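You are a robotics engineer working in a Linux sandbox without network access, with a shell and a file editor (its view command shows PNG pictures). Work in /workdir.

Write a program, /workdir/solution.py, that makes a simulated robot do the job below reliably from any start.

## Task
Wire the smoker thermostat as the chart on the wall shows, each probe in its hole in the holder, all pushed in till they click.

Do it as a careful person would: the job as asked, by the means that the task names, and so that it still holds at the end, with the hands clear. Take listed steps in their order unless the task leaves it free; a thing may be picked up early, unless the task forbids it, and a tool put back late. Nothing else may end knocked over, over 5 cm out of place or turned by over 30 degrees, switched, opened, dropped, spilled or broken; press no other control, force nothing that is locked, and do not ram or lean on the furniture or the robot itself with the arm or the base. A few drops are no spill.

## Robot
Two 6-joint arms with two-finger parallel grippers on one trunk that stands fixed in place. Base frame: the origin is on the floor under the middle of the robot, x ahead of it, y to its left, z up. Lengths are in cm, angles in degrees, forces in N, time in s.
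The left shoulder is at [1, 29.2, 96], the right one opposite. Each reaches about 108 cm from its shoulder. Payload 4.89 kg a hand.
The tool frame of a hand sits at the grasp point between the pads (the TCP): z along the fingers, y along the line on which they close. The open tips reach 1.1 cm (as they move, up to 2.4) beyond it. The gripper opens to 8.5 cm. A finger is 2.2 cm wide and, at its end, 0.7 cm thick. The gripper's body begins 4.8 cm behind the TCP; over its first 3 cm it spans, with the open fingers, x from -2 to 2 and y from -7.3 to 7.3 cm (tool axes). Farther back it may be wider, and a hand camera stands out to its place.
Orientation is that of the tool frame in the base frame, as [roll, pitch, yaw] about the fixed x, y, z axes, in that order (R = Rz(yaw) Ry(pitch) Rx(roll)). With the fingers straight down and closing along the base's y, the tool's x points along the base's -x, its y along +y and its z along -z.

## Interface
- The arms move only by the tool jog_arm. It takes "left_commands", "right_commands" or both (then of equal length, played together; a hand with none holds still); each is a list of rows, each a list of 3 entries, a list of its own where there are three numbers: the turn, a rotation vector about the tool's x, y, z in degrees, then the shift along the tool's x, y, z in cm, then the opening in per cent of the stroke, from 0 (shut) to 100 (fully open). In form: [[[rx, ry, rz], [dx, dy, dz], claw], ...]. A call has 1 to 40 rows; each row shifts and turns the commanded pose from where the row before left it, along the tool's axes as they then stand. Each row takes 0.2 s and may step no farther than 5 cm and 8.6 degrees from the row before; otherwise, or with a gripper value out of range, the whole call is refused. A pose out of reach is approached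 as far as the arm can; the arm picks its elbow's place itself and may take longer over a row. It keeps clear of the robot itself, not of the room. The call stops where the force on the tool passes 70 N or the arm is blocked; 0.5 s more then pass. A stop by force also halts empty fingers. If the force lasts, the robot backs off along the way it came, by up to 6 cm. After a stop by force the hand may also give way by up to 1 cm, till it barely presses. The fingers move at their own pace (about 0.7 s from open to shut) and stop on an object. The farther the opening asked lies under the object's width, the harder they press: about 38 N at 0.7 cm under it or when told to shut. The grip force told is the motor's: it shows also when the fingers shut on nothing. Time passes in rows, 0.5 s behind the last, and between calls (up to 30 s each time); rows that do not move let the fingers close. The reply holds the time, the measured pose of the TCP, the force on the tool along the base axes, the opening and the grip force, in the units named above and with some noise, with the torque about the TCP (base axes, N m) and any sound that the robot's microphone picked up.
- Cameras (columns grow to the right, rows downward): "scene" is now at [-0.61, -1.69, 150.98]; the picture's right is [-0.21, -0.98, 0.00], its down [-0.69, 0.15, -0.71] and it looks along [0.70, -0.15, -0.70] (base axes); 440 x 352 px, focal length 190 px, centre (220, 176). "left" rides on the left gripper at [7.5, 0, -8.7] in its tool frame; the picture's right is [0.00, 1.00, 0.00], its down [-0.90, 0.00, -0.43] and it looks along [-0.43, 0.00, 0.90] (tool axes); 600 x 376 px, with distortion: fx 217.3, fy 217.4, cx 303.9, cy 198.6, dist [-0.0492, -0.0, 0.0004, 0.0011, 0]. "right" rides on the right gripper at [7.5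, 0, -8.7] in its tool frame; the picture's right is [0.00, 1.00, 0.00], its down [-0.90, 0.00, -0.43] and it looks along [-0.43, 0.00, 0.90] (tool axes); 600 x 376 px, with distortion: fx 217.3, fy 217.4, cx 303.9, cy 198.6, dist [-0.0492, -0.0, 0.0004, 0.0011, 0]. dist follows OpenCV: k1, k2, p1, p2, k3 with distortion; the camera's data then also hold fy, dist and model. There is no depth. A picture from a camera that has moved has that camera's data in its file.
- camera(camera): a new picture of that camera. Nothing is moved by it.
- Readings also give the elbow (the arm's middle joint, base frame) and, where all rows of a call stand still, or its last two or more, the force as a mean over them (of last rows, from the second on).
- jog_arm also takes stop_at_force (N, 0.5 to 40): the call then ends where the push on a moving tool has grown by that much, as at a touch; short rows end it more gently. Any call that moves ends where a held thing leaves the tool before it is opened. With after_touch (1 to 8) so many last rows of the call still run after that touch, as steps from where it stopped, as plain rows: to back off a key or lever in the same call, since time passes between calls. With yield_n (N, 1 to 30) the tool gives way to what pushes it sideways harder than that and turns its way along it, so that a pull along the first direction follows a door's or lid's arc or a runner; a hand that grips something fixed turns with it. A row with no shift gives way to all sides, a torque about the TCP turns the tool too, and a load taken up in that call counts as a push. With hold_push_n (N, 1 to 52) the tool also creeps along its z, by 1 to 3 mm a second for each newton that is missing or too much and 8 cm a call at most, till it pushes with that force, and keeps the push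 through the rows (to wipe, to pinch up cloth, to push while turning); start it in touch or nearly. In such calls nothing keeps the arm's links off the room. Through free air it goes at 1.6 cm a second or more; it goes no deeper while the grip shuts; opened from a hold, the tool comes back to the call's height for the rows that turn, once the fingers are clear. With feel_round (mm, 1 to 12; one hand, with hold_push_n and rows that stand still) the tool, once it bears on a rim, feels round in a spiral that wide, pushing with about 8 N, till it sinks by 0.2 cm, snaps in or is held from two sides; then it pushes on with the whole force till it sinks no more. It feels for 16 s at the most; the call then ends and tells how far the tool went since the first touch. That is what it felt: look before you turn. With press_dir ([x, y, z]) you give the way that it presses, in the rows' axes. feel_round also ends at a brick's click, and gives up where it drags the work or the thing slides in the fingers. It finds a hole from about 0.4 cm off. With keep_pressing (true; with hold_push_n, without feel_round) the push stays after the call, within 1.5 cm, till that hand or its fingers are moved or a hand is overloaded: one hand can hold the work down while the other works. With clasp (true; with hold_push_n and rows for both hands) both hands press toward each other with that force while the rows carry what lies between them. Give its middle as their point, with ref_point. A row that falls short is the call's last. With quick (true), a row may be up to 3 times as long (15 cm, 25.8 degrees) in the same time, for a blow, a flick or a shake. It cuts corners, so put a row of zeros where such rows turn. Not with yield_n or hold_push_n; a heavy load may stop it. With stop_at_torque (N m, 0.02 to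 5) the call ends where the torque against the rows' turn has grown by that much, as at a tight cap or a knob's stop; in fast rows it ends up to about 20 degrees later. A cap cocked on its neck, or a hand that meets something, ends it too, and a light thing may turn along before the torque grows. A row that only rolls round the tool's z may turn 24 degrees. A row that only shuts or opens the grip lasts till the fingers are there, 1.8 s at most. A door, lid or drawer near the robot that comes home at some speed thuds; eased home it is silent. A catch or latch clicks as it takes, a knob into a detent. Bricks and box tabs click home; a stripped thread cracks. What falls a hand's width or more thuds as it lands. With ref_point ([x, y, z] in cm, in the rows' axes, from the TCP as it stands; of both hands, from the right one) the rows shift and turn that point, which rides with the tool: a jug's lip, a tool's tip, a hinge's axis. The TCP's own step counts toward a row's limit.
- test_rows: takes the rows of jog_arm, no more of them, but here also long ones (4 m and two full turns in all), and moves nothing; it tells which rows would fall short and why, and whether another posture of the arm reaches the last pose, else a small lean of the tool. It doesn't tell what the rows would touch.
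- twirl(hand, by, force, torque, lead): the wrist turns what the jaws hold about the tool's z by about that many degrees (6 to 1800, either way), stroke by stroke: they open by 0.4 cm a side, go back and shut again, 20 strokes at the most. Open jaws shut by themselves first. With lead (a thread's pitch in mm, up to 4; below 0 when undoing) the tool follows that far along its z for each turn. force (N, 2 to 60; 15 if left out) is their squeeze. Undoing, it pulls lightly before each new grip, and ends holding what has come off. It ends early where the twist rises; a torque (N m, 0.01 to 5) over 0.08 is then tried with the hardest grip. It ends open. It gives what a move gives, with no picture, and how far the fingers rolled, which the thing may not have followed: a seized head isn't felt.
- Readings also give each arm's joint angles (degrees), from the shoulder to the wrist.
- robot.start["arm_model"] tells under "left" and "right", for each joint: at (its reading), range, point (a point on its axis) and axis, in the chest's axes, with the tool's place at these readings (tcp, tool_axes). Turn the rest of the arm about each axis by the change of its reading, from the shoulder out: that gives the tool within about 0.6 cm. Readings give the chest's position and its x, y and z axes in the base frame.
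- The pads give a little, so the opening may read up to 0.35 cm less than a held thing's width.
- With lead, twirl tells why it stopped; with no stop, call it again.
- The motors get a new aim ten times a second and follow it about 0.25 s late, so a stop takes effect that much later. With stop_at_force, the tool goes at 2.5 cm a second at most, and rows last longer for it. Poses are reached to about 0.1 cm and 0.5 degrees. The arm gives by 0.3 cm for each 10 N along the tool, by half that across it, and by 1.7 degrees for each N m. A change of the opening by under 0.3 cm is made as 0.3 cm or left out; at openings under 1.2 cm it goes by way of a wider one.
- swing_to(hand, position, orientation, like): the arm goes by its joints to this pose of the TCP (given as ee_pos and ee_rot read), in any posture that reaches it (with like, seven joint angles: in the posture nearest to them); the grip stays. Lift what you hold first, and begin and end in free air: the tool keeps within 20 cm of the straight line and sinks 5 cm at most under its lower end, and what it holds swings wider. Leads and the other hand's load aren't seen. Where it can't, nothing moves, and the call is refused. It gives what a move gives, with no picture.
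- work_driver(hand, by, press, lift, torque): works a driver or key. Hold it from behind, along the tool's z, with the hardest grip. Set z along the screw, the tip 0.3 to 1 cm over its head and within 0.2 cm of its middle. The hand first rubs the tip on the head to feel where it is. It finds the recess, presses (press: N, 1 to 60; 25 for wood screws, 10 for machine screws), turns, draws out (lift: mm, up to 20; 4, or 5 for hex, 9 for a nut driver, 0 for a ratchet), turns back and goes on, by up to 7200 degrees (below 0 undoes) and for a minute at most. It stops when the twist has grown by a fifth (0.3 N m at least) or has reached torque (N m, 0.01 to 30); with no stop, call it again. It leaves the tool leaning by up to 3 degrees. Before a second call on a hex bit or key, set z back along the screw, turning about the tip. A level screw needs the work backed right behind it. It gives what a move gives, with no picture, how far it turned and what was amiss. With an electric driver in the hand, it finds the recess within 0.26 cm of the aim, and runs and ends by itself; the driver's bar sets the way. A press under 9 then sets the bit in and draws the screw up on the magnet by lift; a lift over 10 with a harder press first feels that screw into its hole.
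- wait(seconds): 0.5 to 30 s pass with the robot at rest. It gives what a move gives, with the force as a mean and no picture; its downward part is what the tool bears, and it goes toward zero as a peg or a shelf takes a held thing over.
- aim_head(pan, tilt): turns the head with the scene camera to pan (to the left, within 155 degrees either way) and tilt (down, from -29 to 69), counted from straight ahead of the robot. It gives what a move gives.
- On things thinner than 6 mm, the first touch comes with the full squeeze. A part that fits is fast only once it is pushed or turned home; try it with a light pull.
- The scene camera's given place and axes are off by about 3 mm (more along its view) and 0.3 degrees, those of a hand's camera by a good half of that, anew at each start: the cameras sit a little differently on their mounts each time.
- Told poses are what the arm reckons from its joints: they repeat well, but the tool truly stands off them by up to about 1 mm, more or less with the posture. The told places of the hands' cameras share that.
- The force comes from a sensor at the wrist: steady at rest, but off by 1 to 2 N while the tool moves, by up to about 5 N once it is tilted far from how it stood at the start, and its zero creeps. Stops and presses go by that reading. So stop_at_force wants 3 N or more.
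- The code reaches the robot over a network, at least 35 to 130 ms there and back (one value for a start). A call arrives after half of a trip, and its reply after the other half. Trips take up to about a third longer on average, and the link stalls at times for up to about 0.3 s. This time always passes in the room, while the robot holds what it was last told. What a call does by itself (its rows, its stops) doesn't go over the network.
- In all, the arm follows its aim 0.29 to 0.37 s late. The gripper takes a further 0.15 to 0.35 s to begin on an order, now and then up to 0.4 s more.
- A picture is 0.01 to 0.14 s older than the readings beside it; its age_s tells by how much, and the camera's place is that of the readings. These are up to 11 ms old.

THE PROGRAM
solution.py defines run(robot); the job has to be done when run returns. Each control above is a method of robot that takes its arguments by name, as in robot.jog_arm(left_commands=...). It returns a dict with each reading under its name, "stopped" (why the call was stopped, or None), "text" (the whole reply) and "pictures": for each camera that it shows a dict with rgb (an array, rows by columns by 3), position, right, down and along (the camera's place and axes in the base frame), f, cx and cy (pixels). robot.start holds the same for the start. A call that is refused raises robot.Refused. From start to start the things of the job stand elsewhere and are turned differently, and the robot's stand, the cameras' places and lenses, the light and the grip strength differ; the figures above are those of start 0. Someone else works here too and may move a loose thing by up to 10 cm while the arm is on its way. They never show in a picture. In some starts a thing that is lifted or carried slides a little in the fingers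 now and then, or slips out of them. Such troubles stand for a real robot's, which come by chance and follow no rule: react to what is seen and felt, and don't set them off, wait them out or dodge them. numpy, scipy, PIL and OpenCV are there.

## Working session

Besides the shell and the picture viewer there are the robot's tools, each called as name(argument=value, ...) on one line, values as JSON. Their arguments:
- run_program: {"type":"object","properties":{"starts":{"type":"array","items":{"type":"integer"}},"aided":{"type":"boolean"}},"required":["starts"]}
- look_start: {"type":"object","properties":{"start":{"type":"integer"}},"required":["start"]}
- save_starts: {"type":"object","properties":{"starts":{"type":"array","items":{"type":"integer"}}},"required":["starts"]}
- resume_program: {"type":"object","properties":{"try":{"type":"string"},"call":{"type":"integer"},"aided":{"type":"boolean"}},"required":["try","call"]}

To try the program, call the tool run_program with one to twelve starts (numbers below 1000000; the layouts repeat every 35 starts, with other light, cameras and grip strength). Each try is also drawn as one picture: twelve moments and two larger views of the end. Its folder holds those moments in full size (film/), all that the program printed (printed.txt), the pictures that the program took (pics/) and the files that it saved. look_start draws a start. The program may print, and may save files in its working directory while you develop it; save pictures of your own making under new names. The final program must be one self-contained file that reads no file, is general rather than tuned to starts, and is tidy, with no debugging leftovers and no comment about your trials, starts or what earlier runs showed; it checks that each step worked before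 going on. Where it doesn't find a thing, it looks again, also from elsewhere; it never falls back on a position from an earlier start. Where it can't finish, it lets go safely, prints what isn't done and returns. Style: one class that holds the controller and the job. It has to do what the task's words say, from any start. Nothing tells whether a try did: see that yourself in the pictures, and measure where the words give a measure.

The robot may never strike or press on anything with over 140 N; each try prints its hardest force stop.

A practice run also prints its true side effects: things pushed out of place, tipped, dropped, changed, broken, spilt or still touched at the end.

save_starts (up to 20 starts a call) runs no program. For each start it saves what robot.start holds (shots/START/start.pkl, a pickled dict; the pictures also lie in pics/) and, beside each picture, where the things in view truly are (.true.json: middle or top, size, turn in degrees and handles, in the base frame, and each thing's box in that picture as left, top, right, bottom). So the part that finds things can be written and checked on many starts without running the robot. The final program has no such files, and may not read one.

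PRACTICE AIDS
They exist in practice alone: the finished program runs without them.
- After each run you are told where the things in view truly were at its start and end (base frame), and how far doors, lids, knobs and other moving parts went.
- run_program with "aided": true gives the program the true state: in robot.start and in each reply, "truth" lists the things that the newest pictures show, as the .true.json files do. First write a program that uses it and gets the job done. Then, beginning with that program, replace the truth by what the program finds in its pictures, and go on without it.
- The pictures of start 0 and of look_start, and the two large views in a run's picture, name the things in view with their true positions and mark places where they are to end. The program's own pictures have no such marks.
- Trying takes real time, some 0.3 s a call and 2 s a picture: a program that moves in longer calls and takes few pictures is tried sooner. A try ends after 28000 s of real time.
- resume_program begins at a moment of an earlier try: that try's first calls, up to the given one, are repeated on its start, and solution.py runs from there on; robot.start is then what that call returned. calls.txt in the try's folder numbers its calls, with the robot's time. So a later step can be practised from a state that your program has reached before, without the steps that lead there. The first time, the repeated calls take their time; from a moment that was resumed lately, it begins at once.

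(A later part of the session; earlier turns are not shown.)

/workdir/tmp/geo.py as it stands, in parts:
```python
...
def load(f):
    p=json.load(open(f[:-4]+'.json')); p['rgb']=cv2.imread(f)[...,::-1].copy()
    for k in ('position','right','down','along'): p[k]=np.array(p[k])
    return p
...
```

```bash
cd /workdir && grep -v '^   \.' runs/009_start11/log.txt | cut -c1-220 | head -230
```

```text
> locate #0
  look v000 #2 left [58.04  8.03 26.99]
< find_battery #2 [88.97  6.74  0.  ]
  look v001 #5 left [-11.02  20.88  10.49]
  look v002 #9 left [-11.03   5.97  10.51]
< fit_sockets #9 [-0.95  0.19  0.06  0.16]
  look v003 #14 right [-9.03 -2.01 10.53]
  look v004 #18 right [ -8.93 -16.01  10.5 ]
< fit_sockets #18 [-0.05 -0.13 -0.01 -0.2 ]
< locate #18 None
> wire #18 blue
> search #18 blue 2
  look v005 #21 right [-12.01 -13.16  20.98]
  found end[blue [-9.33 -8.98  0.68] h-20 p0 m0.88 pin0.01] true pin1.4 err[-0.1  -0.25 -0.02] dh1 tilt90
  found end[blue [-12.59 -13.26   0.68] h-22 p0 m0.88 pin0.11] true pin5.0 err[-0.06 -0.18 -0.02] dh-1 tilt90
< search #21 (view, (end[blue [-9.33 -8.98  0.68] h-20 p0 m0.88 pin0.01], end[blue [-12.59 -13.26   0.68] h-22 p0 m0.88 pin0.11]))
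< plan #21 grip[right blue->HOLDER C at [-12.82 -13.17   0.68] h-22 skew0 t15 flip0 behind0.0 op3.0 direct1 cost1.0]
  look v006 #25 right [-13.33 -12.99   9.69]
  found end[blue [-12.63 -13.22   0.68] h-23 p-0 m0.91 pin0.17] true pin5.0 err[-0.1  -0.14 -0.02] dh-2 tilt90
< plan #25 grip[right blue->HOLDER C at [-12.62 -13.21   0.68] h-23 skew0 t15 flip0 behind0.0 op3.0 direct1 cost0.9]
< approach #25 grip[right blue->HOLDER C at [-12.62 -13.21   0.68] h-23 skew0 t15 flip0 behind0.0 op3.0 direct1 cost0.9]
< pick #29 True
> insert #29 grip[right blue->HOLDER C at [-12.62 -13.21   0.68] h-23 skew0 t15 flip0 behind0.0 op3.0 direct1 cost0.9]
< push_home #36 True
< insert #36 True
> search #37 blue 1
  look v007 #41 right [-11.96 -13.09  21.  ]
  found end[blue [ -8.64 -10.25   0.68] h44 p-0 m0.85 pin0.01] true pin1.4 err[-0.04 -0.31 -0.02] dh-0 tilt90
< search #41 (view, (end[blue [ -8.64 -10.25   0.68] h44 p-0 m0.85 pin0.01]))
< plan #41 grip[right blue->FLAT at [ -8.82 -10.42   0.68] h44 skew0 t15 flip0 behind0.0 op3.0 direct1 cost0.9]
  look v008 #45 right [ -9.17 -10.75   9.76]
  found end[blue [ -8.6  -10.31   0.68] h46 p-0 m0.88 pin0.01] true pin1.4 err[-0.   -0.36 -0.02] dh2 tilt90
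< plan #45 grip[right blue->FLAT at [ -8.53 -10.27   0.68] h46 skew0 t15 flip0 behind0.0 op3.0 direct1 cost0.6]
< approach #45 grip[right blue->FLAT at [ -8.53 -10.27   0.68] h46 skew0 t15 flip0 behind0.0 op3.0 direct1 cost0.6]
< pick #49 True
> insert #49 grip[right blue->FLAT at [ -8.53 -10.27   0.68] h46 skew0 t15 flip0 behind0.0 op3.0 direct1 cost0.6]
< push_home #57 True
< insert #57 True
< wire #58 None
> wire #58 yellow
> search #58 yellow 2
  look v009 #62 right [-12.03 -10.84  20.98]
  found end[yellow [-15.06 -24.11   0.68] h-16 p-0 m0.66 pin0.10] true pin5.0 err[-0.19 -0.5  -0.02] dh-8 tilt90
  found end[yellow [-12.95 -19.13   0.68] h-11 p-0 m0.61 pin0.01] true pin1.4 err[-0.28 -0.36 -0.02] dh-3 tilt90
< search #62 (view, (end[yellow [-15.06 -24.11   0.68] h-16 p-0 m0.66 pin0.10], end[yellow [-12.95 -19.13   0.68] h-11 p-0 m0.61 pin0.01]))
< plan #62 grip[right yellow->HOLDER A at [-15.3  -24.04   0.68] h-16 skew0 t15 flip0 behind0.0 op3.0 direct1 cost1.0]
  look v010 #66 right [-15.83 -23.87   9.71]
  found end[yellow [-14.98 -23.87   0.68] h-11 p-0 m0.92 pin0.13] true pin5.0 err[-0.11 -0.26 -0.02] dh-3 tilt90
< plan #66 grip[right yellow->HOLDER A at [-15.31 -23.81   0.68] h-11 skew0 t15 flip0 behind0.0 op3.0 direct1 cost1.0]
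< approach #66 grip[right yellow->HOLDER A at [-15.31 -23.81   0.68] h-11 skew0 t15 flip0 behind0.0 op3.0 direct1 cost1.0]
< pick #70 True
> insert #70 grip[right yellow->HOLDER A at [-15.31 -23.81   0.68] h-11 skew0 t15 flip0 behind0.0 op3.0 direct1 cost1.0]
< push_home #77 True
< insert #77 True
> search #78 yellow 1
  look v011 #82 right [-12.06 -10.94  20.92]
  found end[yellow [ -9.45 -18.3    0.68] h-92 p0 m0.91 pin0.01] true pin1.4 err[ 0.01 -0.2  -0.02] dh1 tilt90
< search #82 (view, (end[yellow [ -9.45 -18.3    0.68] h-92 p0 m0.91 pin0.01]))
< plan #82 grip[right yellow->POINT at [ -9.45 -18.05   0.68] h-92 skew0 t15 flip0 behind0.0 op2.2 direct1 cost4.8]
  look v012 #86 right [ -9.87 -17.41   9.93]
  found end[yellow [ -9.46 -17.93   0.68] h-90 p0 m0.90 pin0.03] true pin1.4 err[ 0.01  0.18 -0.02] dh3 tilt90
< plan #86 grip[right yellow->POINT at [-9.22 -9.6   0.19] h-91 skew0 t3 flip0 behind8.5 op2.2 direct0 cost10.7]
  look v013 #90 right [-9.19 -9.53  9.54]
  found end[yellow [ -9.45 -18.19   0.68] h-91 p-0 m0.80 pin0.01] true pin1.4 err[ 0.01 -0.08 -0.02] dh2 tilt90
< plan #90 grip[right yellow->POINT at [ -9.44 -18.03   0.68] h-91 skew0 t15 flip0 behind0.0 op3.0 direct1 cost6.1]
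  look v014 #95 right [ -9.82 -17.44  10.12]
  found end[yellow [ -9.5  -17.88   0.68] h-90 p0 m0.89 pin0.02] true pin1.4 err[-0.03  0.23 -0.02] dh3 tilt90
< plan #95 grip[right yellow->POINT at [-9.2  -9.53  0.19] h-91 skew0 t3 flip0 behind8.5 op2.2 direct0 cost10.7]
< approach #96 None
> search #96 yellow 1
  look v015 #98 right [-11.96 -10.87  21.02]
  found end[yellow [ -9.43 -18.33   0.68] h-91 p0 m0.92 pin0.02] true pin1.4 err[ 0.03 -0.22 -0.02] dh2 tilt90
< search #98 (view, (end[yellow [ -9.43 -18.33   0.68] h-91 p0 m0.92 pin0.02]))
< plan #98 grip[right yellow->POINT at [ -9.43 -18.08   0.68] h-91 skew0 t15 flip0 behind0.0 op2.2 direct1 cost4.6]
  look v016 #102 right [ -9.74 -17.43   9.97]
  found end[yellow [ -9.47 -17.9    0.68] h-90 p0 m0.90 pin0.02] true pin1.4 err[-0.01  0.2  -0.02] dh3 tilt90
< plan #102 grip[right yellow->POINT at [-9.18 -9.58  0.19] h-91 skew0 t3 flip0 behind8.5 op2.2 direct0 cost10.7]
  look v017 #106 right [-9.14 -9.49  9.58]
  found end[yellow [ -9.48 -18.23   0.68] h-91 p-0 m0.77 pin0.01] true pin1.4 err[-0.02 -0.13 -0.02] dh2 tilt90
< plan #106 grip[right yellow->POINT at [ -9.46 -18.02   0.68] h-91 skew0 t15 flip0 behind0.0 op3.0 direct1 cost6.2]
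  look v018 #111 right [ -9.81 -17.39  10.06]
  found end[yellow [ -9.5  -17.92   0.68] h-90 p0 m0.89 pin0.03] true pin1.4 err[-0.04  0.18 -0.02] dh3 tilt90
< plan #111 grip[right yellow->POINT at [-9.19 -9.57  0.19] h-91 skew0 t3 flip0 behind8.5 op2.2 direct0 cost10.7]
< approach #112 None
> search #112 yellow 1
  look v019 #114 right [-12.   -10.87  21.  ]
  found end[yellow [ -9.46 -18.36   0.68] h-92 p0 m0.91 pin0.02] true pin1.4 err[ 0.   -0.26 -0.02] dh1 tilt90
< search #114 (view, (end[yellow [ -9.46 -18.36   0.68] h-92 p0 m0.91 pin0.02]))
< plan #114 grip[right yellow->POINT at [ -9.45 -18.11   0.68] h-92 skew0 t15 flip0 behind0.0 op2.2 direct1 cost5.7]
  look v020 #118 right [ -9.86 -17.45  10.  ]
  found end[yellow [ -9.47 -17.89   0.68] h-90 p0 m0.89 pin0.03] true pin1.4 err[-0.    0.22 -0.02] dh3 tilt90
< plan #118 grip[right yellow->POINT at [-9.16 -9.63  0.19] h-96 skew-5 t3 flip0 behind8.5 op3.0 direct0 cost10.8]
< approach #118 grip[right yellow->POINT at [-9.16 -9.63  0.19] h-96 skew-5 t3 flip0 behind8.5 op3.0 direct0 cost10.8]
< pick #123 True
> put_down #123 view grip[right yellow->POINT at [-9.16 -9.63  0.19] h-96 skew-5 t3 flip0 behind8.5 op3.0 direct0 cost10.8]
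< put_down #127 None
> search #127 yellow 1
  look v021 #131 right [-11.98 -10.85  20.95]
  found end[yellow [ -9.33 -18.13   0.68] h-85 p-0 m0.73 pin0.01] true pin1.4 err[ 0.14  0.07 -0.02] dh7 tilt90
< search #131 (view, (end[yellow [ -9.33 -18.13   0.68] h-85 p-0 m0.73 pin0.01]))
< plan #131 grip[right yellow->POINT at [ -9.35 -17.88   0.68] h-85 skew0 t15 flip0 behind0.0 op3.0 direct1 cost8.0]
  look v022 #134 right [ -9.9  -17.26  10.03]
  found end[yellow [ -9.45 -17.89   0.68] h-90 p0 m0.87 pin0.01] true pin1.4 err[ 0.02  0.31 -0.02] dh2 tilt90
< plan #134 grip[right yellow->POINT at [-9.04 -9.32  0.19] h88 skew0 t3 flip180 behind8.5 op3.0 direct0 cost11.8]
< approach #134 grip[right yellow->POINT at [-9.04 -9.32  0.19] h88 skew0 t3 flip180 behind8.5 op3.0 direct0 cost11.8]
< pick #139 True
> put_down #139 view grip[right yellow->POINT at [-9.04 -9.32  0.19] h88 skew0 t3 flip180 behind8.5 op3.0 direct0 cost11.8]
< put_down #143 None
> search #143 yellow 1
  look v023 #147 right [-11.97 -10.93  21.07]
  found end[yellow [ -9.35 -18.05   0.68] h-84 p-0 m0.72 pin0.01] true pin1.4 err[ 0.12  0.05 -0.02] dh7 tilt90
< search #147 (view, (end[yellow [ -9.35 -18.05   0.68] h-84 p-0 m0.72 pin0.01]))
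< plan #147 grip[right yellow->POINT at [ -9.37 -17.8    0.68] h-99 skew-15 t15 flip0 behind0.0 op3.0 direct1 cost9.4]
  look v024 #150 right [ -9.25 -17.26   9.75]
  found end[yellow [ -9.47 -17.85   0.68] h-90 p0 m0.90 pin0.02] true pin1.4 err[-0.    0.25 -0.02] dh1 tilt90
< plan #150 grip[right yellow->POINT at [-9.57 -7.42  0.19] h-68 skew20 t3 flip0 behind10.5 op3.0 direct0 cost12.0]
< approach #150 grip[right yellow->POINT at [-9.57 -7.42  0.19] h-68 skew20 t3 flip0 behind10.5 op3.0 direct0 cost12.0]
< pick #155 False
> search #155 yellow 1
  look v025 #159 right [-12.01 -10.83  20.94]
  found end[yellow [ -9.02 -17.35   0.68] h-97 p0 m0.85 pin0.01] true pin1.4 err[ 0.02 -0.24 -0.02] dh3 tilt90
< search #159 (view, (end[yellow [ -9.02 -17.35   0.68] h-97 p0 m0.85 pin0.01]))
< plan #159 grip[right yellow->POINT at [ -8.99 -17.1    0.68] h-97 skew0 t15 flip0 behind0.0 op2.2 direct1 cost7.2]
  look v026 #163 right [ -9.33 -16.43  10.03]
  found end[yellow [ -9.04 -17.09   0.68] h-98 p0 m0.90 pin0.02] true pin1.4 err[-0.01  0.02 -0.02] dh2 tilt90
< plan #163 grip[right yellow->POINT at [ -9.   -16.95   0.68] h66 skew-15 t30 flip180 behind0.0 op3.0 direct0 cost15.0]
< approach #163 grip[right yellow->POINT at [ -9.   -16.95   0.68] h66 skew-15 t30 flip180 behind0.0 op3.0 direct0 cost15.0]
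< pick #169 True
> put_down #169 view grip[right yellow->POINT at [ -9.   -16.95   0.68] h66 skew-15 t30 flip180 behind0.0 op3.0 direct0 cost15.0]
< put_down #175 None
> search #175 yellow 1
  look v027 #179 right [-12.   -10.81  20.97]
  found end[yellow [-11.83 -10.76   0.68] h-143 p0 m0.88 pin0.01] true pin1.4 err[ 0.16 -0.17 -0.02] dh4 tilt90
< search #179 (view, (end[yellow [-11.83 -10.76   0.68] h-143 p0 m0.88 pin0.01]))
< plan #179 grip[right yellow->POINT at [-11.63 -10.61   0.68] h-143 skew0 t15 flip0 behind0.0 op3.0 direct1 cost4.8]
  look v028 #182 right [-11.24 -10.27   9.7 ]
  found end[yellow [-11.83 -10.72   0.68] h-146 p-0 m0.80 pin0.01] true pin1.4 err[ 0.15 -0.13 -0.02] dh1 tilt90
< plan #182 grip[right yellow->POINT at [-11.61 -10.59   0.68] h-130 skew15 t15 flip0 behind0.0 op3.0 direct1 cost8.0]
< approach #182 grip[right yellow->POINT at [-11.61 -10.59   0.68] h-130 skew15 t15 flip0 behind0.0 op3.0 direct1 cost8.0]
< pick #187 False
> search #187 yellow 1
  look v029 #191 right [-11.96 -10.89  20.99]
  found end[yellow [-11.68 -11.11   0.68] h-138 p0 m0.93 pin0.01] true pin1.4 err[ 0.32 -0.04 -0.02] dh2 tilt90
< search #191 (view, (end[yellow [-11.68 -11.11   0.68] h-138 p0 m0.93 pin0.01]))
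< plan #191 grip[right yellow->POINT at [-11.49 -10.94   0.68] h-138 skew0 t15 flip0 behind0.0 op3.0 direct1 cost6.8]
  look v030 #194 right [-11.32 -10.2   10.11]
  found end[yellow [-11.72 -11.13   0.68] h-137 p-0 m0.78 pin0.02] true pin1.4 err[ 0.28 -0.06 -0.02] dh3 tilt90
< plan #194 grip[right yellow->POINT at [-11.49 -10.9    0.68] h-137 skew0 t15 flip0 behind0.0 op2.2 direct1 cost7.8]
< approach #194 grip[right yellow->POINT at [-11.49 -10.9    0.68] h-137 skew0 t15 flip0 behind0.0 op2.2 direct1 cost7.8]
< pick #199 True
> insert #199 grip[right yellow->POINT at [-11.49 -10.9    0.68] h-137 skew0 t15 flip0 behind0.0 op2.2 direct1 cost7.8]
< push_home #205 True
< insert #205 True
< wire #206 None
> wire #206 red
> search #206 red 2
  look v031 #210 right [-12.06  -9.21  21.  ]
  found end[red [-9.63  2.73  0.68] h-33 p-0 m0.96 pin0.07] true pin5.0 err[-0.04 -0.25 -0.02] dh-0 tilt90
  found end[red [-5.4   6.16  0.68] h-32 p0 m0.95 pin0.01] true pin1.4 err[-0.03 -0.24 -0.02] dh2 tilt90
< search #210 (view, (end[red [-9.63  2.73  0.68] h-33 p-0 m0.96 pin0.07], end[red [-5.4   6.16  0.68] h-32 p0 m0.95 pin0.01]))
< plan #210 grip[right red->PIT at [-5.61  6.29  0.68] h-32 skew0 t15 flip0 behind0.0 op3.0 direct1 cost1.9]
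  look v032 #214 right [-6.04  6.57  9.71]
  found end[red [-5.44  6.2   0.68] h-33 p-0 m0.95 pin0.02] true pin1.4 err[-0.07 -0.2  -0.02] dh1 tilt90
< plan #214 grip[right red->PIT at [-5.61  6.31  0.68] h-33 skew0 t15 flip0 behind0.0 op3.0 direct1 cost0.6]
< approach #214 grip[right red->PIT at [-5.61  6.31  0.68] h-33 skew0 t15 flip0 behind0.0 op3.0 direct1 cost0.6]
< pick #218 True
> insert #218 grip[right red->PIT at [-5.61  6.31  0.68] h-33 skew0 t15 flip0 behind0.0 op3.0 direct1 cost0.6]
< push_home #226 True
< insert #226 True
> search #227 red 1
  look v033 #231 right [-11.97  -9.15  20.98]
  found end[red [-9.99  1.79  0.68] h-17 p0 m0.96 pin0.08] true pin5.0 err[-0.04 -0.29 -0.02] dh-3 tilt90
< search #231 (view, (end[red [-9.99  1.79  0.68] h-17 p0 m0.96 pin0.08]))
< plan #231 grip[right red->HOLDER B at [-10.23   1.86   0.68] h-17 skew0 t15 flip0 behind0.0 op3.0 direct1 cost2.3]
  look v034 #235 right [-10.72   2.02   9.73]
  found end[red [-9.97  1.8   0.68] h-17 p-0 m0.93 pin0.18] true pin5.0 err[-0.02 -0.28 -0.02] dh-3 tilt90
< plan #235 grip[right red->HOLDER B at [-10.19   1.87   0.68] h-17 skew0 t15 flip0 behind0.0 op3.0 direct1 cost2.0]
< approach #235 grip[right red->HOLDER B at [-10.19   1.87   0.68] h-17 skew0 t15 flip0 behind0.0 op3.0 direct1 cost2.0]
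< pick #239 True
> insert #239 grip[right red->HOLDER B at [-10.19   1.87   0.68] h-17 skew0 t15 flip0 behind0.0 op3.0 direct1 cost2.0]
< insert #241 False
> search #242 red 1
  look v035 #245 right [-12.02  -9.08  20.96]
  found end[red [ -9.19 -14.06   0.68] h56 p0 m0.64 pin0.05] true pin5.0 err[-2.54 -3.54 -0.02] dh-177 tilt90
< search #245 (view, (end[red [ -9.19 -14.06   0.68] h56 p0 m0.64 pin0.05]))
< plan #245 grip[right red->HOLDER B at [ -9.33 -14.26   0.68] h56 skew0 t15 flip0 behind0.0 op3.0 direct1 cost2.5]
  look v036 #248 right [ -9.59 -14.71   9.73]
  found end[red [ -9.07 -14.05   0.68] h55 p-0 m0.91 pin0.27] true pin5.0 err[-2.42 -3.53 -0.02] dh-178 tilt90
< plan #248 grip[right red->HOLDER B at [ -9.19 -14.21   0.68] h55 skew0 t15 flip0 behind0.0 op3.0 direct1 cost0.6]
< approach #248 grip[right red->HOLDER B at [ -9.19 -14.21   0.68] h55 skew0 t15 flip0 behind0.0 op3.0 direct1 cost0.6]
< pick #252 True
> insert #252 grip[right red->HOLDER B at [ -9.19 -14.21   0.68] h55 skew0 t15 flip0 behind0.0 op3.0 direct1 cost0.6]
< insert #286 False
> put_down #286 view grip[right red->HOLDER B at [ -9.19 -14.21   0.68] h0 skew-55 t15 flip0 behind0.0 op3.0 direct1 cost0.6]
< put_down #290 None
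> search #290 red 1
  look v037 #294 right [-12.02  -9.19  20.87]
  found end[red [-14.97 -19.64   0.68] h-39 p0 m0.97 pin0.14] true pin5.0 err[-3.12  2.34 -0.02] dh-179 tilt90
< search #294 (view, (end[red [-14.97 -19.64   0.68] h-39 p0 m0.97 pin0.14]))
< plan #294 grip[right red->HOLDER B at [-15.16 -19.49   0.68] h-39 skew0 t15 flip0 behind0.0 op2.2 direct1 cost2.0]
  look v038 #298 right [-15.69 -19.19   9.62]
  found end[red [-14.96 -19.62   0.68] h-39 p0 m0.95 pin0.22] true pin5.0 err[-3.11  2.36 -0.02] dh-179 tilt90
< plan #298 grip[right red->HOLDER B at [-15.15 -19.48   0.68] h-39 skew0 t15 flip0 behind0.0 op2.2 direct1 cost1.3]
< approach #298 grip[right red->HOLDER B at [-15.15 -19.48   0.68] h-39 skew0 t15 flip0 behind0.0 op2.2 direct1 cost1.3]
< pick #302 True
> insert #302 grip[right red->HOLDER B at [-15.15 -19.48   0.68] h-39 skew0 t15 flip0 behind0.0 op2.2 direct1 cost1.3]
< push_home #318 True
< insert #318 True
< wire #319 None
> wire #319 white
> search #319 white 2
  look v039 #323 right [-12.09   9.7   21.11]
  found end[white [-3.32 21.07  0.68] h66 p0 m0.93 pin0.01] true pin1.0 err[ 0.14 -0.11 -0.02] dh-1 tilt90
  found end[white [-7.37 16.92  0.68] h45 p0 m0.91 pin0.10] true pin1.0 err[ 0.1  -0.17 -0.02] dh0 tilt90
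< search #323 (view, (end[white [-3.32 21.07  0.68] h66 p0 m0.93 pin0.01], end[white [-7.37 16.92  0.68] h45 p0 m0.91 pin0.10]))
< plan #323 grip[right white->BLOWER at [-7.55 16.74  0.68] h45 skew0 t15 flip0 behind0.0 op2.2 direct1 cost0.8]
  look v040 #327 right [-7.97 16.36  9.76]
  found end[white [-7.4  16.85  0.68] h47 p0 m0.83 pin0.11] true pin1.0 err[ 0.08 -0.24 -0.02] dh2 tilt90
< plan #327 grip[right white->BLOWER at [-7.41 16.82  0.68] h46 skew0 t15 flip0 behind0.0 op2.2 direct1 cost0.9]
< approach #327 grip[right white->BLOWER at [-7.41 16.82  0.68] h46 skew0 t15 flip0 behind0.0 op2.2 direct1 cost0.9]
< pick #331 True
> insert #331 grip[right white->BLOWER at [-7.41 16.82  0.68] h46 skew0 t15 flip0 behind0.0 op2.2 direct1 cost0.9]
< push_home #339 True
< insert #339 True
> search #340 white 1
  look v041 #344 right [-11.97   9.73  20.9 ]
  found end[white [-3.51 20.83  0.68] h56 p0 m0.93 pin0.01] true pin1.0 err[ 0.15 -0.15 -0.02] dh-2 tilt90
< search #344 (view, (end[white [-3.51 20.83  0.68] h56 p0 m0.93 pin0.01]))
< plan #344 grip[right white->FAN at [-8.08 11.44  0.19] h71 skew15 t3 flip0 behind10.5 op3.0 direct0 cost11.6]
  look v042 #348 right [-8.04 11.31  9.55]
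```

View /workdir/runs/009_start11/film.png

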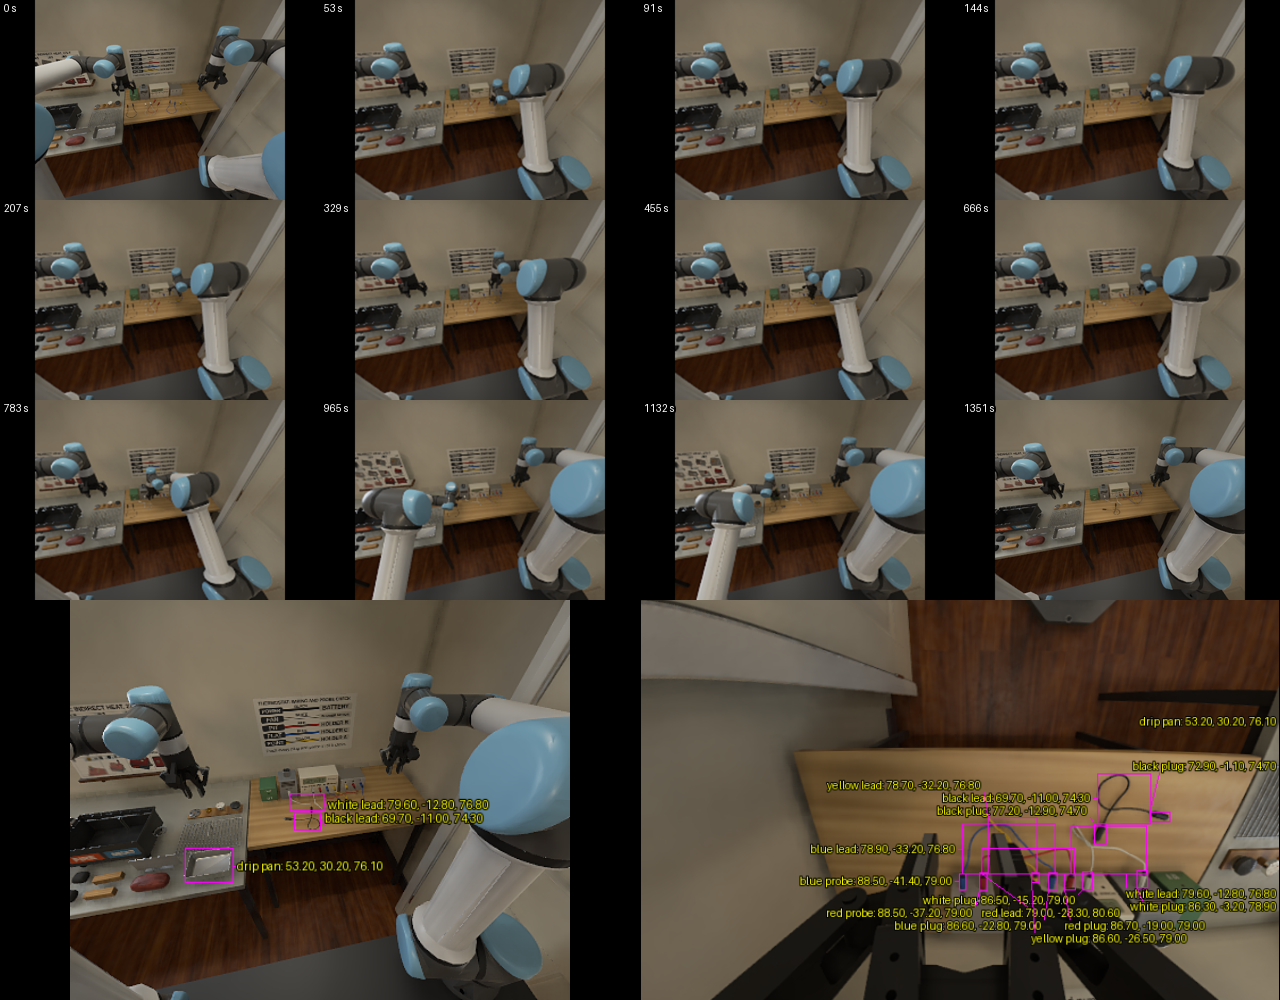

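```bash
cd /workdir && awk '/> wire .* black/{f=1} f' runs/009_start11/log.txt | cut -c1-200 | head -90; echo; grep -n -A8 '> insert #239' runs/009_start11/log.txt | cut -c1-200;  grep -n -A40 '> insert #252' runs/009_start11/log.txt | cut -c1-200
```

```text
> wire #382 black
> search #382 black 2
   . #383 t854 r n2 g20.0 p[-2.37  3.69 10.08] h0 F[-0.2 -0.3 -1.5] op2.47  
   . #384 t856 r n3 g- p[-3.83  3.7  15.55] h0 F[ 0.6  0.9 -0.7] op2.47  
   . #385 t859 r n14 g- p[-28.16 -22.04  32.88] h0 F[ 0.5 -0.5 -0.9] op2.47  
   . #386 t862 l n12 g- p[-12.08  16.79  20.9 ] h0 F[0.3 0.1 1. ] op8.53  
  look v046 #387 left [-12.08  16.79  20.9 ]
  found end[black [-28.19 -14.99   0.68] h92 p-0 m0.80 pin0.13] true pin1.0 err[-21.24 -43.38  -0.02] dh86 tilt90
  found end[black [-6.74 28.31  0.68] h8 p-0 m0.69 pin0.00] true pin1.0 err[ 0.21 -0.08 -0.02] dh2 tilt90
  found end[black [-7.27 33.46  0.68] h8 p-0 m0.65 pin0.01] true pin1.0 err[ 0.26 -0.03 -0.02] dh2 tilt90
< search #387 (view, (end[black [-28.19 -14.99   0.68] h92 p-0 m0.80 pin0.13], end[black [-6.74 28.31  0.68] h8 p-0 m0.69 pin0.00]))
< plan #387 grip[left black->BATTERY at [-6.98 28.28  0.68] h8 skew0 t15 flip0 behind0.0 op3.0 direct1 cost0.2]
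   . #388 t866 l n1 g- p[-12.08  16.83  20.92] h0 F[0.1 0.3 1.1] op2.99  
   . #389 t867 l n5 g- p[-7.53 28.23 15.45] h8 F[-0.3 -0.1  1.6] op2.99  
   . #390 t870 l n2 g10.0 p[-7.6  28.24  9.73] h7 F[-0.4  0.   1.7] op2.99  
  look v047 #391 left [-7.6  28.24  9.73]
  found end[black [-6.87 28.29  0.68] h5 p-0 m0.70 pin0.00] true pin1.0 err[ 0.07 -0.1  -0.02] dh-1 tilt90
< plan #391 grip[left black->BATTERY at [-6.61 28.36  0.68] h6 skew0 t15 flip0 behind0.0 op3.0 direct0 cost6.2]
< approach #391 grip[left black->BATTERY at [-6.61 28.36  0.68] h6 skew0 t15 flip0 behind0.0 op3.0 direct0 cost6.2]
   . #392 t873 l n1 g10.0 p[-7.16 28.29  8.2 ] h6 F[-0.2 -0.3  1.6] op2.99  
   . #393 t875 l n2 g5.0 p[-7.17 28.29  4.32] h6 F[-0.2 -0.3  1.5] op2.99  
   . #394 t877 l n7 g5.0 p[-7.15 28.31  2.73] h6 F[-0.4 -0.2  1.8] op2.99  
   . #395 t879 l n1 g- p[-7.15 28.31  2.73] h6 F[-0.5 -0.3  1.8] op1.35  
< pick #395 True
> put_down #395 view grip[left black->BATTERY at [-6.61 28.36  0.68] h6 skew0 t15 flip0 behind0.0 op3.0 direct0 cost6.2]
   . #396 t881 l n1 g10.0 p[-7.17 28.3   5.57] h6 F[-0.1 -0.2  1.2] op1.35  
   . #397 t885 l n3 g10.0 p[-13.58  23.     5.52] h0 F[0.3 0.2 1.3] op1.35  
   . #398 t888 l n10 g5.0 p[-13.52  22.98   2.83] h0 F[-0.2  0.   3.6] op1.35  
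   . #399 t889 l n1 g- p[-13.52  22.97   2.72] h0 F[-0.3 -0.3  1.6] op2.99  
< put_down #399 None
> search #399 black 2
   . #400 t891 l n2 g20.0 p[-14.62  23.02   6.65] h0 F[ 0.  -0.2  1.3] op2.99  
   . #401 t893 l n5 g- p[-16.97  23.    15.44] h0 F[-0.2  0.2  1.2] op2.99  
   . #402 t895 l n4 g- p[-11.99  16.81  20.94] h0 F[ 0.2 -0.2  0.6] op2.99  
  look v048 #403 left [-11.99  16.81  20.94]
  found end[black [-28.2  -14.83   0.68] h92 p-0 m0.76 pin0.15] true pin1.0 err[-15.14 -37.74  -0.02] dh111 tilt90
  found end[black [-12.98  22.8    0.68] h-20 p0 m0.74 pin0.01] true pin1.0 err[ 0.07 -0.11 -0.02] dh-1 tilt90
  found end[black [-7.3  33.42  0.68] h9 p-0 m0.71 pin0.01] true pin1.0 err[ 0.23  0.03 -0.02] dh1 tilt90
< search #403 (view, (end[black [-28.2  -14.83   0.68] h92 p-0 m0.76 pin0.15], end[black [-12.98  22.8    0.68] h-20 p0 m0.74 pin0.01]))
< plan #403 grip[left black->BATTERY at [-13.22  22.89   0.68] h-20 skew0 t15 flip0 behind0.0 op3.0 direct1 cost0.3]
   . #404 t898 l n4 g- p[-13.66  23.1   15.52] h-20 F[ 0.4 -0.3  1.4] op2.99  
   . #405 t901 l n2 g10.0 p[-13.77  23.07   9.65] h-20 F[ 0.3 -0.5  1.6] op2.99  
  look v049 #406 left [-13.77  23.07   9.65]
  found end[black [-13.    22.8    0.68] h-20 p-0 m0.83 pin0.01] true pin1.0 err[ 0.06 -0.1  -0.02] dh-1 tilt90
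< plan #406 grip[left black->BATTERY at [-12.93  22.8    0.68] h-19 skew0 t15 flip0 behind0.0 op3.0 direct0 cost6.3]
< approach #406 grip[left black->BATTERY at [-12.93  22.8    0.68] h-19 skew0 t15 flip0 behind0.0 op3.0 direct0 cost6.3]
   . #407 t903 l n1 g10.0 p[-13.44  23.01   8.2 ] h-20 F[ 0.5 -0.2  1.8] op2.99  
   . #408 t906 l n2 g5.0 p[-13.46  23.02   4.32] h-20 F[-0.1 -0.2  1.6] op2.99  
   . #409 t908 l n7 g5.0 p[-13.46  23.01   2.74] h-20 F[0.4 0.2 1.8] op2.99  
   . #410 t909 l n1 g- p[-13.46  23.01   2.74] h-20 F[0.2 0.3 1.4] op1.35  
< pick #410 True
> put_down #410 view grip[left black->BATTERY at [-12.93  22.8    0.68] h-19 skew0 t15 flip0 behind0.0 op3.0 direct0 cost6.3]
   . #411 t911 l n1 g10.0 p[-13.48  23.04   5.53] h-20 F[0.3 0.  1.2] op1.35  
   . #412 t914 l n5 g10.0 p[-11.58  27.5    5.53] h0 F[-0.2 -0.4  1.3] op1.35  
   . #413 t917 l n10 g5.0 p[-11.58  27.49   2.79] h0 F[ 0.1 -0.4  1.2] op1.35  
   . #414 t918 l n1 g- p[-11.59  27.49   2.79] h0 F[ 0.2 -0.3  1.6] op2.99  
< put_down #414 None
> search #414 black 2
   . #415 t921 l n2 g20.0 p[-12.63  27.51   6.7 ] h0 F[0.5 0.  1.1] op2.99  
   . #416 t922 l n5 g- p[-14.97  27.49  15.43] h0 F[ 0.3 -0.3  1.4] op2.99  
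   . #417 t924 l n5 g- p[-11.96  16.79  21.06] h0 F[0.3 0.1 1.4] op2.99  
  look v050 #418 left [-11.96  16.79  21.06]
  found end[black [-28.22 -15.51   0.68] h91 p-0 m0.77 pin0.09] true pin1.0 err[-17.08 -43.01  -0.02] dh91 tilt90
  found end[black [-11.08  27.38   0.68] h0 p-0 m0.75 pin0.01] true pin1.0 err[ 0.07 -0.12 -0.02] dh0 tilt90
  found end[black [-7.24 33.42  0.68] h9 p-0 m0.69 pin0.01] true pin1.0 err[ 0.29 -0.07 -0.02] dh1 tilt90
< search #418 (view, (end[black [-28.22 -15.51   0.68] h91 p-0 m0.77 pin0.09], end[black [-11.08  27.38   0.68] h0 p-0 m0.75 pin0.01]))
< plan #418 grip[left black->BATTERY at [-11.33  27.38   0.68] h0 skew0 t15 flip0 behind0.0 op3.0 direct1 cost1.5]
   . #419 t928 l n5 g- p[-11.96  27.76  15.54] h1 F[0.6 0.6 1.2] op2.99  
   . #420 t930 l n2 g10.0 p[-11.94  27.81  10.02] h1 F[0.5 0.3 1.5] op2.99  
  look v051 #421 left [-11.94  27.81  10.02]
  found end[black [-11.1   27.42   0.68] h-1 p-0 m0.69 pin0.01] true pin1.0 err[ 0.05 -0.08 -0.02] dh-1 tilt90
< plan #421 grip[left black->BATTERY at [-10.98  27.41   0.68] h-1 skew0 t30 flip0 behind0.0 op3.0 direct0 cost6.6]
< approach #421 grip[left black->BATTERY at [-10.98  27.41   0.68] h-1 skew0 t30 flip0 behind0.0 op3.0 direct0 cost6.6]
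   . #422 t933 l n5 g10.0 p[-12.17  27.46   8.22] h-1 F[-0.3 -0.5  2.4] op2.99  
   . #423 t936 l n2 g5.0 p[-12.15  27.44   4.35] h-1 F[-0.4 -0.7  2.1] op2.99  
   . #424 t938 l n7 g5.0 p[-12.15  27.43   2.65] h-1 F[-0.2 -0.4  2.5] op2.99  
   . #425 t940 l n1 g- p[-12.15  27.44   2.69] h-1 F[-0.1  0.5  3.4] op1.40  
< pick #425 True
> put_down #425 view grip[left black->BATTERY at [-10.98  27.41   0.68] h-1 skew0 t30 flip0 behind0.0 op3.0 direct0 cost6.6]
   . #426 t941 l n1 g10.0 p[-12.21  27.42   5.5 ] h-1 F[-0.4 -0.4  1.6] op1.40  
   . #427 t944 l n2 g10.0 p[-8.19 24.49  5.49] h0 F[-0.2 -0.1  1.9] op1.40  
   . #428 t947 l n10 g5.0 p[-8.21 24.47  2.69] h0 F[ 0.1 -0.7  2.6] op1.40  
   . #429 t948 l n1 g- p[-8.21 24.47  2.69] h0 F[ 0.  -0.7  2.4] op2.99  
< put_down #429 None
> search #429 black 2
   . #430 t951 l n2 g20.0 p[-10.52  24.49   6.67] h0 F[ 0.1 -0.5  2.2] op2.99  
   . #431 t953 l n6 g- p[-15.59  24.53  15.43] h0 F[ 0.2 -0.9  1.9] op2.99  
   . #432 t954 l n4 g- p[-11.98  16.77  20.97] h-0 F[ 0.7 -0.2  0.9] op2.99  
  look v052 #433 left [-11.98  16.77  20.97]
  found end[black [-28.18 -15.1    0.68] h91 p-0 m0.85 pin0.14] true pin1.0 err[-21.03 -39.69  -0.02] dh91 tilt90

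382:> insert #239 grip[right red->HOLDER B at [-10.19   1.87   0.68] h-17 skew0 t15 flip0 behind0.0 op3.0 direct1 cost2.0]
383-   . #240 t560 r n3 g10.0 p[-10.63   2.05  10.  ] h-17 F[-1.5  1.6 -2.7] op1.35  
384-   . #241 t568 r n7 g10.0 p[ -9.65 -18.42  10.19] h-0 F[-0.7  0.6  1.5] op0.60  
385-< insert #241 False
386-   . #242 t570 r n1 g- p[ -9.69 -18.41  10.09] h-0 F[-0.7  0.7 -0.9] op2.99  
387-> search #242 red 1
388-   . #243 t572 r n3 g- p[-11.17 -18.4   15.48] h-0 F[-0.6  0.1 -0.8] op2.99  
389-   . #244 t573 r n4 g- p[-12.02  -9.08  20.96] h-0 F[-0.4  0.1 -1.1] op2.99  
390-  look v035 #245 right [-12.02  -9.08  20.96]
405:> insert #252 grip[right red->HOLDER B at [ -9.19 -14.21   0.68] h55 skew0 t15 flip0 behind0.0 op3.0 direct1 cost0.6]
406-   . #253 t591 r n1 g10.0 p[ -9.57 -14.62   4.19] h55 F[-0.3  1.1 -0.8] op1.40  
407-   . #254 t593 r n1 g10.0 p[-11.25 -14.67   4.21] h55 F[ 1.4  1.1 -0.5] op1.40  
408-   . #255 t596 r n3 g10.0 p[-11.29 -14.69  10.34] h55 F[ 0.6  1.3 -2.5] op1.40  
409-   . #256 t600 r n14 g10.0 p[ -9.63 -18.38  10.27] h-0 F[-0.6  1.6 -1.8] op1.40  
410-   . #257 t602 r n2 g10.0 p[ -8.14 -18.41   7.35] h-0 F[-0.9  1.2 -1.5] op1.40  
411-   . #258 t604 r n16 g9.0 p[ -7.51 -18.41   7.28] h-0 F[-2.3  0.7 -0.3] op1.40 STOP stopped in row 8 (right hand): the force on the tool changed 
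412-   . #259 t605 r n1 g30.0 p[ -8.08 -18.43   7.28] h-0 F[-0.3  0.5 -0.7] op1.40  
413-   . #260 t606 r n1 g10.0 p[ -8.18 -18.38   7.58] h-0 F[-0.6  0.2 -1. ] op1.40  
414-   . #261 t608 r n16 g9.0 p[ -7.51 -18.41   7.53] h-0 F[-1.5  0.5 -1.7] op1.40 STOP stopped in row 8 (right hand): the force on the tool changed 
415-   . #262 t609 r n1 g30.0 p[ -8.12 -18.43   7.6 ] h0 F[-0.2  1.3 -0.9] op1.40  
416-   . #263 t610 r n1 g10.0 p[ -8.12 -18.44   7.08] h0 F[-0.5  0.6 -0.8] op1.40  
417-   . #264 t612 r n16 g9.0 p[ -7.5  -18.42   7.04] h0 F[-1.8  1.3 -1.6] op1.40 STOP stopped in row 8 (right hand): the force on the tool changed 
418-   . #265 t613 r n1 g30.0 p[ -8.08 -18.44   7.06] h0 F[ 0.   1.  -2.1] op1.40  
419-   . #266 t614 r n1 g10.0 p[ -8.15 -18.2    7.44] h0 F[-0.3  0.6 -1.2] op1.40  
420-   . #267 t616 r n16 g9.0 p[ -7.49 -18.18   7.35] h0 F[-1.6  0.6 -0.8] op1.40 STOP stopped in row 8 (right hand): the force on the tool changed 
421-   . #268 t618 r n1 g30.0 p[ -8.12 -18.22   7.43] h0 F[-0.7  0.8 -1.1] op1.40  
422-   . #269 t618 r n1 g10.0 p[ -8.12 -18.69   7.52] h0 F[-0.9  1.1 -0.9] op1.40  
423-   . #270 t621 r n16 g9.0 p[ -7.48 -18.67   7.47] h-0 F[-1.5  0.8 -1.2] op1.43 STOP stopped in row 9 (right hand): the force on the tool changed 
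424-   . #271 t622 r n1 g30.0 p[ -8.09 -18.72   7.49] h-0 F[-0.3  1.  -0.7] op1.40  
425-   . #272 t623 r n1 g10.0 p[ -8.1  -18.22   7.19] h-0 F[ 0.8  0.3 -0.4] op1.40  
426-   . #273 t625 r n16 g9.0 p[ -7.49 -18.19   7.19] h-0 F[-2.3  0.  -1.6] op1.43 STOP stopped in row 8 (right hand): the force on the tool changed 
427-   . #274 t626 r n1 g30.0 p[ -8.1  -18.16   7.2 ] h-0 F[ 0.1  1.4 -0.2] op1.43  
428-   . #275 t627 r n1 g10.0 p[ -8.1  -18.7    7.17] h0 F[ 0.2  1.3 -1. ] op1.43  
429-   . #276 t630 r n16 g9.0 p[ -7.47 -18.66   7.18] h0 F[-1.8  0.7 -1.6] op1.40 STOP stopped in row 9 (right hand): the force on the tool changed 
430-   . #277 t630 r n1 g30.0 p[ -8.1  -18.64   7.21] h0 F[-0.4  0.8 -1.6] op1.40  
431-   . #278 t632 r n1 g10.0 p[ -8.09 -18.51   7.79] h-0 F[ 0.1  1.  -1.3] op1.40  
432-   . #279 t634 r n16 g9.0 p[ -7.46 -18.45   7.75] h-0 F[-2.9  0.3 -1.7] op1.43 STOP stopped in row 8 (right hand): the force on the tool changed 
433-   . #280 t635 r n1 g30.0 p[ -8.09 -18.47   7.79] h-0 F[-0.4  0.2 -0.8] op1.40  
434-   . #281 t636 r n1 g10.0 p[ -8.12 -18.49   6.84] h0 F[-0.5 -0.3 -0.7] op1.40  
435-   . #282 t638 r n16 g9.0 p[ -7.42 -18.41   6.8 ] h-0 F[-2.2  0.5 -1.3] op1.40 STOP stopped in row 9 (right hand): the force on the tool changed 
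436-   . #283 t639 r n1 g30.0 p[ -8.11 -18.45   6.8 ] h-0 F[ 0.1  1.1 -1.5] op1.40  
437-   . #284 t641 r n1 g10.0 p[ -8.11 -18.41   8.13] h0 F[-0.2  0.7 -1.7] op1.40  
438-   . #285 t643 r n16 g9.0 p[ -7.42 -18.39   8.04] h0 F[-0.7  1.6 -1. ] op1.40 STOP stopped in row 9 (right hand): the force on the tool changed 
439-   . #286 t644 r n1 g30.0 p[ -8.06 -18.4    8.13] h0 F[-0.1  1.6 -1.2] op1.40  
440-< insert #286 False
441-> put_down #286 view grip[right red->HOLDER B at [ -9.19 -14.21   0.68] h0 skew-55 t15 flip0 behind0.0 op3.0 direct1 cost0.6]
442-   . #287 t646 r n1 g10.0 p[ -9.55 -18.41   5.82] h0 F[-0.1  0.9  0.1] op1.40  
443-   . #288 t650 r n4 g10.0 p[-16.11 -20.18   5.86] h0 F[4.  5.2 0.2] op1.40 STOP stopped in row 4 (right hand): the force on the tool changed 
444-   . #289 t653 r n10 g5.0 p[-15.95 -20.1    3.82] h0 F[5.5 5.9 0.1] op1.40 STOP stopped in row 10 (right hand): the force on the tool change 
445-   . #290 t655 r n1 g- p[-15.83 -19.96   3.87] h0 F[-0.2  0.5 -1.3] op3.04  
```

```bash
cd /workdir && awk '/< approach #118/{f=1} /> search #191/{f=0} f' runs/009_start11/log.txt | cut -c1-170 | grep -v found | head -75; cat > tmp/vm.py <<'EOF'
import sys,pickle,cv2,numpy as np
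# usage: vm.py rundir cols scale ids...
d=sys.argv[1]; cols=int(sys.argv[2]); sc=float(sys.argv[3]); ims=[]
for i in sys.argv[4:]:
    v=pickle.load(open(f'{d}/v{int(i):03d}.pkl','rb')); im=np.ascontiguousarray(v['pic']['rgb'][::-1,::-1,::-1])
    im=cv2.resize(im,None,fx=sc,fy=sc,interpolation=cv2.INTER_CUBIC); cv2.putText(im,i,(5,18),0,0.6,(0,255,255),1); ims.append(im)
while len(ims)%cols: ims.append(ims[0]*0)
cv2.imwrite('/workdir/tmp/a.png',np.vstack([np.hstack(ims[i:i+cols]) for i in range(0,len(ims),cols)]))
EOF
python3 tmp/vm.py runs/009_start11 3 1 9 11 12 13 27 30 33 35 37
```

```text
< approach #118 grip[right yellow->POINT at [-9.16 -9.63  0.19] h-96 skew-5 t3 flip0 behind8.5 op3.0 direct0 cost10.8]
   . #119 t259 r n1 g- p[ -9.85 -17.45  10.01] h-92 F[-1.   0.   0.2] op2.99  
   . #120 t263 r n4 g10.0 p[-9.1  -9.5   8.11] h-96 F[-0.2 -0.1  0.5] op2.99  
   . #121 t266 r n2 g5.0 p[-9.15 -9.48  4.24] h-96 F[0.2 0.5 0.5] op2.99  
   . #122 t268 r n7 g5.0 p[-9.15 -9.48  2.59] h-96 F[-0.3  1.2  0.6] op2.96  
   . #123 t269 r n1 g- p[-9.15 -9.49  2.59] h-96 F[-0.7  0.6  0.3] op0.16  
< pick #123 True
> put_down #123 view grip[right yellow->POINT at [-9.16 -9.63  0.19] h-96 skew-5 t3 flip0 behind8.5 op3.0 direct0 cost10.8]
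   . #124 t271 r n1 g10.0 p[-9.14 -9.47  4.09] h-96 F[-0.1  0.3 -1. ] op0.16  
   . #125 t274 r n2 g10.0 p[-13.46  -9.41   4.33] h-96 F[5.2 2.1 0.9] op0.16 STOP stopped in row 2 (right hand): the force on the tool changed 
   . #126 t275 r n4 g5.0 p[-13.31  -9.49   3.23] h-96 F[9.3 2.4 2.4] op0.13  
   . #127 t278 r n1 g- p[-13.07  -9.46   3.39] h-96 F[3.2 1.3 0.8] op3.25  
< put_down #127 None
> search #127 yellow 1
   . #128 t281 r n2 g20.0 p[-13.5   -9.33   6.97] h-96 F[ 4.3  1.7 -0.6] op3.20  
   . #129 t282 r n5 g- p[-13.57  -8.94  15.38] h-96 F[-1.   0.3 -0.7] op2.99  
   . #130 t286 r n14 g- p[-11.98 -10.85  20.95] h0 F[ 0.2  0.4 -0.3] op3.04  
  look v021 #131 right [-11.98 -10.85  20.95]
< search #131 (view, (end[yellow [ -9.33 -18.13   0.68] h-85 p-0 m0.73 pin0.01]))
< plan #131 grip[right yellow->POINT at [ -9.35 -17.88   0.68] h-85 skew0 t15 flip0 behind0.0 op3.0 direct1 cost8.0]
   . #132 t292 r n13 g- p[ -9.82 -17.21  15.46] h-85 F[-1.   0.5 -0.2] op3.04  
   . #133 t295 r n2 g10.0 p[ -9.9  -17.26  10.03] h-85 F[-0.3 -0.3  0.2] op3.04  
  look v022 #134 right [ -9.9  -17.26  10.03]
< plan #134 grip[right yellow->POINT at [-9.04 -9.32  0.19] h88 skew0 t3 flip180 behind8.5 op3.0 direct0 cost11.8]
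< approach #134 grip[right yellow->POINT at [-9.04 -9.32  0.19] h88 skew0 t3 flip180 behind8.5 op3.0 direct0 cost11.8]
   . #136 t307 r n44 g10.0 p[-9.08 -9.49  8.02] h88 F[ 0.3  0.3 -0.3] op3.04  
   . #137 t309 r n2 g5.0 p[-9.09 -9.49  4.08] h88 F[0.  0.2 1.3] op3.04  
   . #138 t311 r n7 g5.0 p[-9.08 -9.45  2.57] h88 F[-0.3  0.4  0.3] op3.04  
   . #139 t313 r n1 g- p[-9.09 -9.45  2.57] h88 F[0.  0.  0.3] op0.21  
< pick #139 True
> put_down #139 view grip[right yellow->POINT at [-9.04 -9.32  0.19] h88 skew0 t3 flip180 behind8.5 op3.0 direct0 cost11.8]
   . #140 t314 r n1 g10.0 p[-9.13 -9.48  4.08] h88 F[-0.1  0.6 -0.3] op0.21  
   . #141 t317 r n2 g10.0 p[-13.44  -9.34   4.3 ] h88 F[5.  1.2 0. ] op0.21 STOP stopped in row 2 (right hand): the force on the tool changed 
   . #142 t319 r n4 g5.0 p[-13.32  -9.36   3.23] h88 F[8.2 2.1 3.4] op0.21  
   . #143 t322 r n1 g- p[-13.04  -9.31   3.49] h87 F[3.4 0.9 0. ] op3.20  
< put_down #143 None
> search #143 yellow 1
   . #144 t324 r n2 g20.0 p[-13.57  -9.51   6.87] h88 F[ 4.8  2.6 -0.5] op3.20  
   . #145 t326 r n5 g- p[-13.62 -10.05  15.6 ] h88 F[ 0.2  0.4 -0.8] op2.99  
   . #146 t329 r n13 g- p[-11.97 -10.93  21.07] h0 F[-0.5  1.2 -0.6] op2.99  
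  look v023 #147 right [-11.97 -10.93  21.07]
< search #147 (view, (end[yellow [ -9.35 -18.05   0.68] h-84 p-0 m0.72 pin0.01]))
< plan #147 grip[right yellow->POINT at [ -9.37 -17.8    0.68] h-99 skew-15 t15 flip0 behind0.0 op3.0 direct1 cost9.4]
   . #148 t336 r n15 g- p[ -9.26 -17.27  15.52] h-99 F[-0.6 -0.4 -0.4] op2.99  
   . #149 t339 r n2 g10.0 p[ -9.25 -17.26   9.75] h-99 F[-0.4  0.1  0.3] op2.99  
  look v024 #150 right [ -9.25 -17.26   9.75]
< plan #150 grip[right yellow->POINT at [-9.57 -7.42  0.19] h-68 skew20 t3 flip0 behind10.5 op3.0 direct0 cost12.0]
< approach #150 grip[right yellow->POINT at [-9.57 -7.42  0.19] h-68 skew20 t3 flip0 behind10.5 op3.0 direct0 cost12.0]
   . #151 t345 r n9 g10.0 p[-9.67 -7.25  8.05] h-68 F[-0.2 -0.2 -0.6] op2.99  
   . #152 t347 r n2 g5.0 p[-9.63 -7.32  4.2 ] h-68 F[-0.9  0.3 -0.1] op2.99  
   . #153 t349 r n7 g5.0 p[-9.55 -7.3   2.75] h-68 F[0.3 0.7 2.6] op2.99  
   . #154 t351 r n1 g- p[-9.68 -7.37  2.75] h-68 F[-0.4 -0.1  4.6] op0.00  
   . #155 t353 r n1 g- p[-9.67 -7.37  2.74] h-68 F[0.5 0.3 1. ] op2.99  
< pick #155 False
> search #155 yellow 1
   . #156 t355 r n2 g20.0 p[-9.74 -7.19  6.58] h-68 F[ 0.4  0.2 -1.1] op2.99  
   . #157 t357 r n5 g- p[-9.85 -6.75 15.48] h-68 F[-0.3  0.2 -1.2] op2.99  
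   . #158 t360 r n10 g- p[-12.01 -10.83  20.94] h0 F[ 0.3  0.3 -1.5] op2.99  
  look v025 #159 right [-12.01 -10.83  20.94]
< search #159 (view, (end[yellow [ -9.02 -17.35   0.68] h-97 p0 m0.85 pin0.01]))
< plan #159 grip[right yellow->POINT at [ -8.99 -17.1    0.68] h-97 skew0 t15 flip0 behind0.0 op2.2 direct1 cost7.2]
   . #160 t364 r n1 g- p[-12.   -10.84  20.94] h0 F[ 0.2  0.6 -1.3] op2.21  
   . #161 t368 r n15 g- p[ -9.35 -16.44  15.5 ] h-97 F[-0.7  0.1 -0.5] op2.21  
   . #162 t370 r n2 g10.0 p[ -9.33 -16.43  10.03] h-97 F[-1.2  0.1  0.2] op2.21  
  look v026 #163 right [ -9.33 -16.43  10.03]
< plan #163 grip[right yellow->POINT at [ -9.   -16.95   0.68] h66 skew-15 t30 flip180 behind0.0 op3.0 direct0 cost15.0]
< approach #163 grip[right yellow->POINT at [ -9.   -16.95   0.68] h66 skew-15 t30 flip180 behind0.0 op3.0 direct0 cost15.0]
   . #164 t373 r n1 g- p[ -9.34 -16.44  10.02] h-97 F[-1.5 -0.2  0.4] op2.99  
   . #166 t383 r n41 g10.0 p[ -9.47 -18.02   8.23] h66 F[ 0.8  0.9 -1. ] op2.99  
   . #167 t385 r n2 g5.0 p[ -9.53 -18.09   4.38] h66 F[ 0.8  0.9 -0.9] op2.99  
   . #168 t387 r n7 g5.0 p[ -9.47 -18.08   2.88] h66 F[1.5 0.7 2.6] op2.99  
   . #169 t389 r n1 g- p[ -9.55 -17.99   2.91] h66 F[-0.6  1.6  4.2] op1.40  
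< pick #169 True
> put_down #169 view grip[right yellow->POINT at [ -9.   -16.95   0.68] h66 skew-15 t30 flip180 behind0.0 op3.0 direct0 cost15.0]
   . #170 t390 r n1 g10.0 p[ -9.51 -18.01   4.24] h66 F[ 0.8  0.9 -1.9] op1.40  
```

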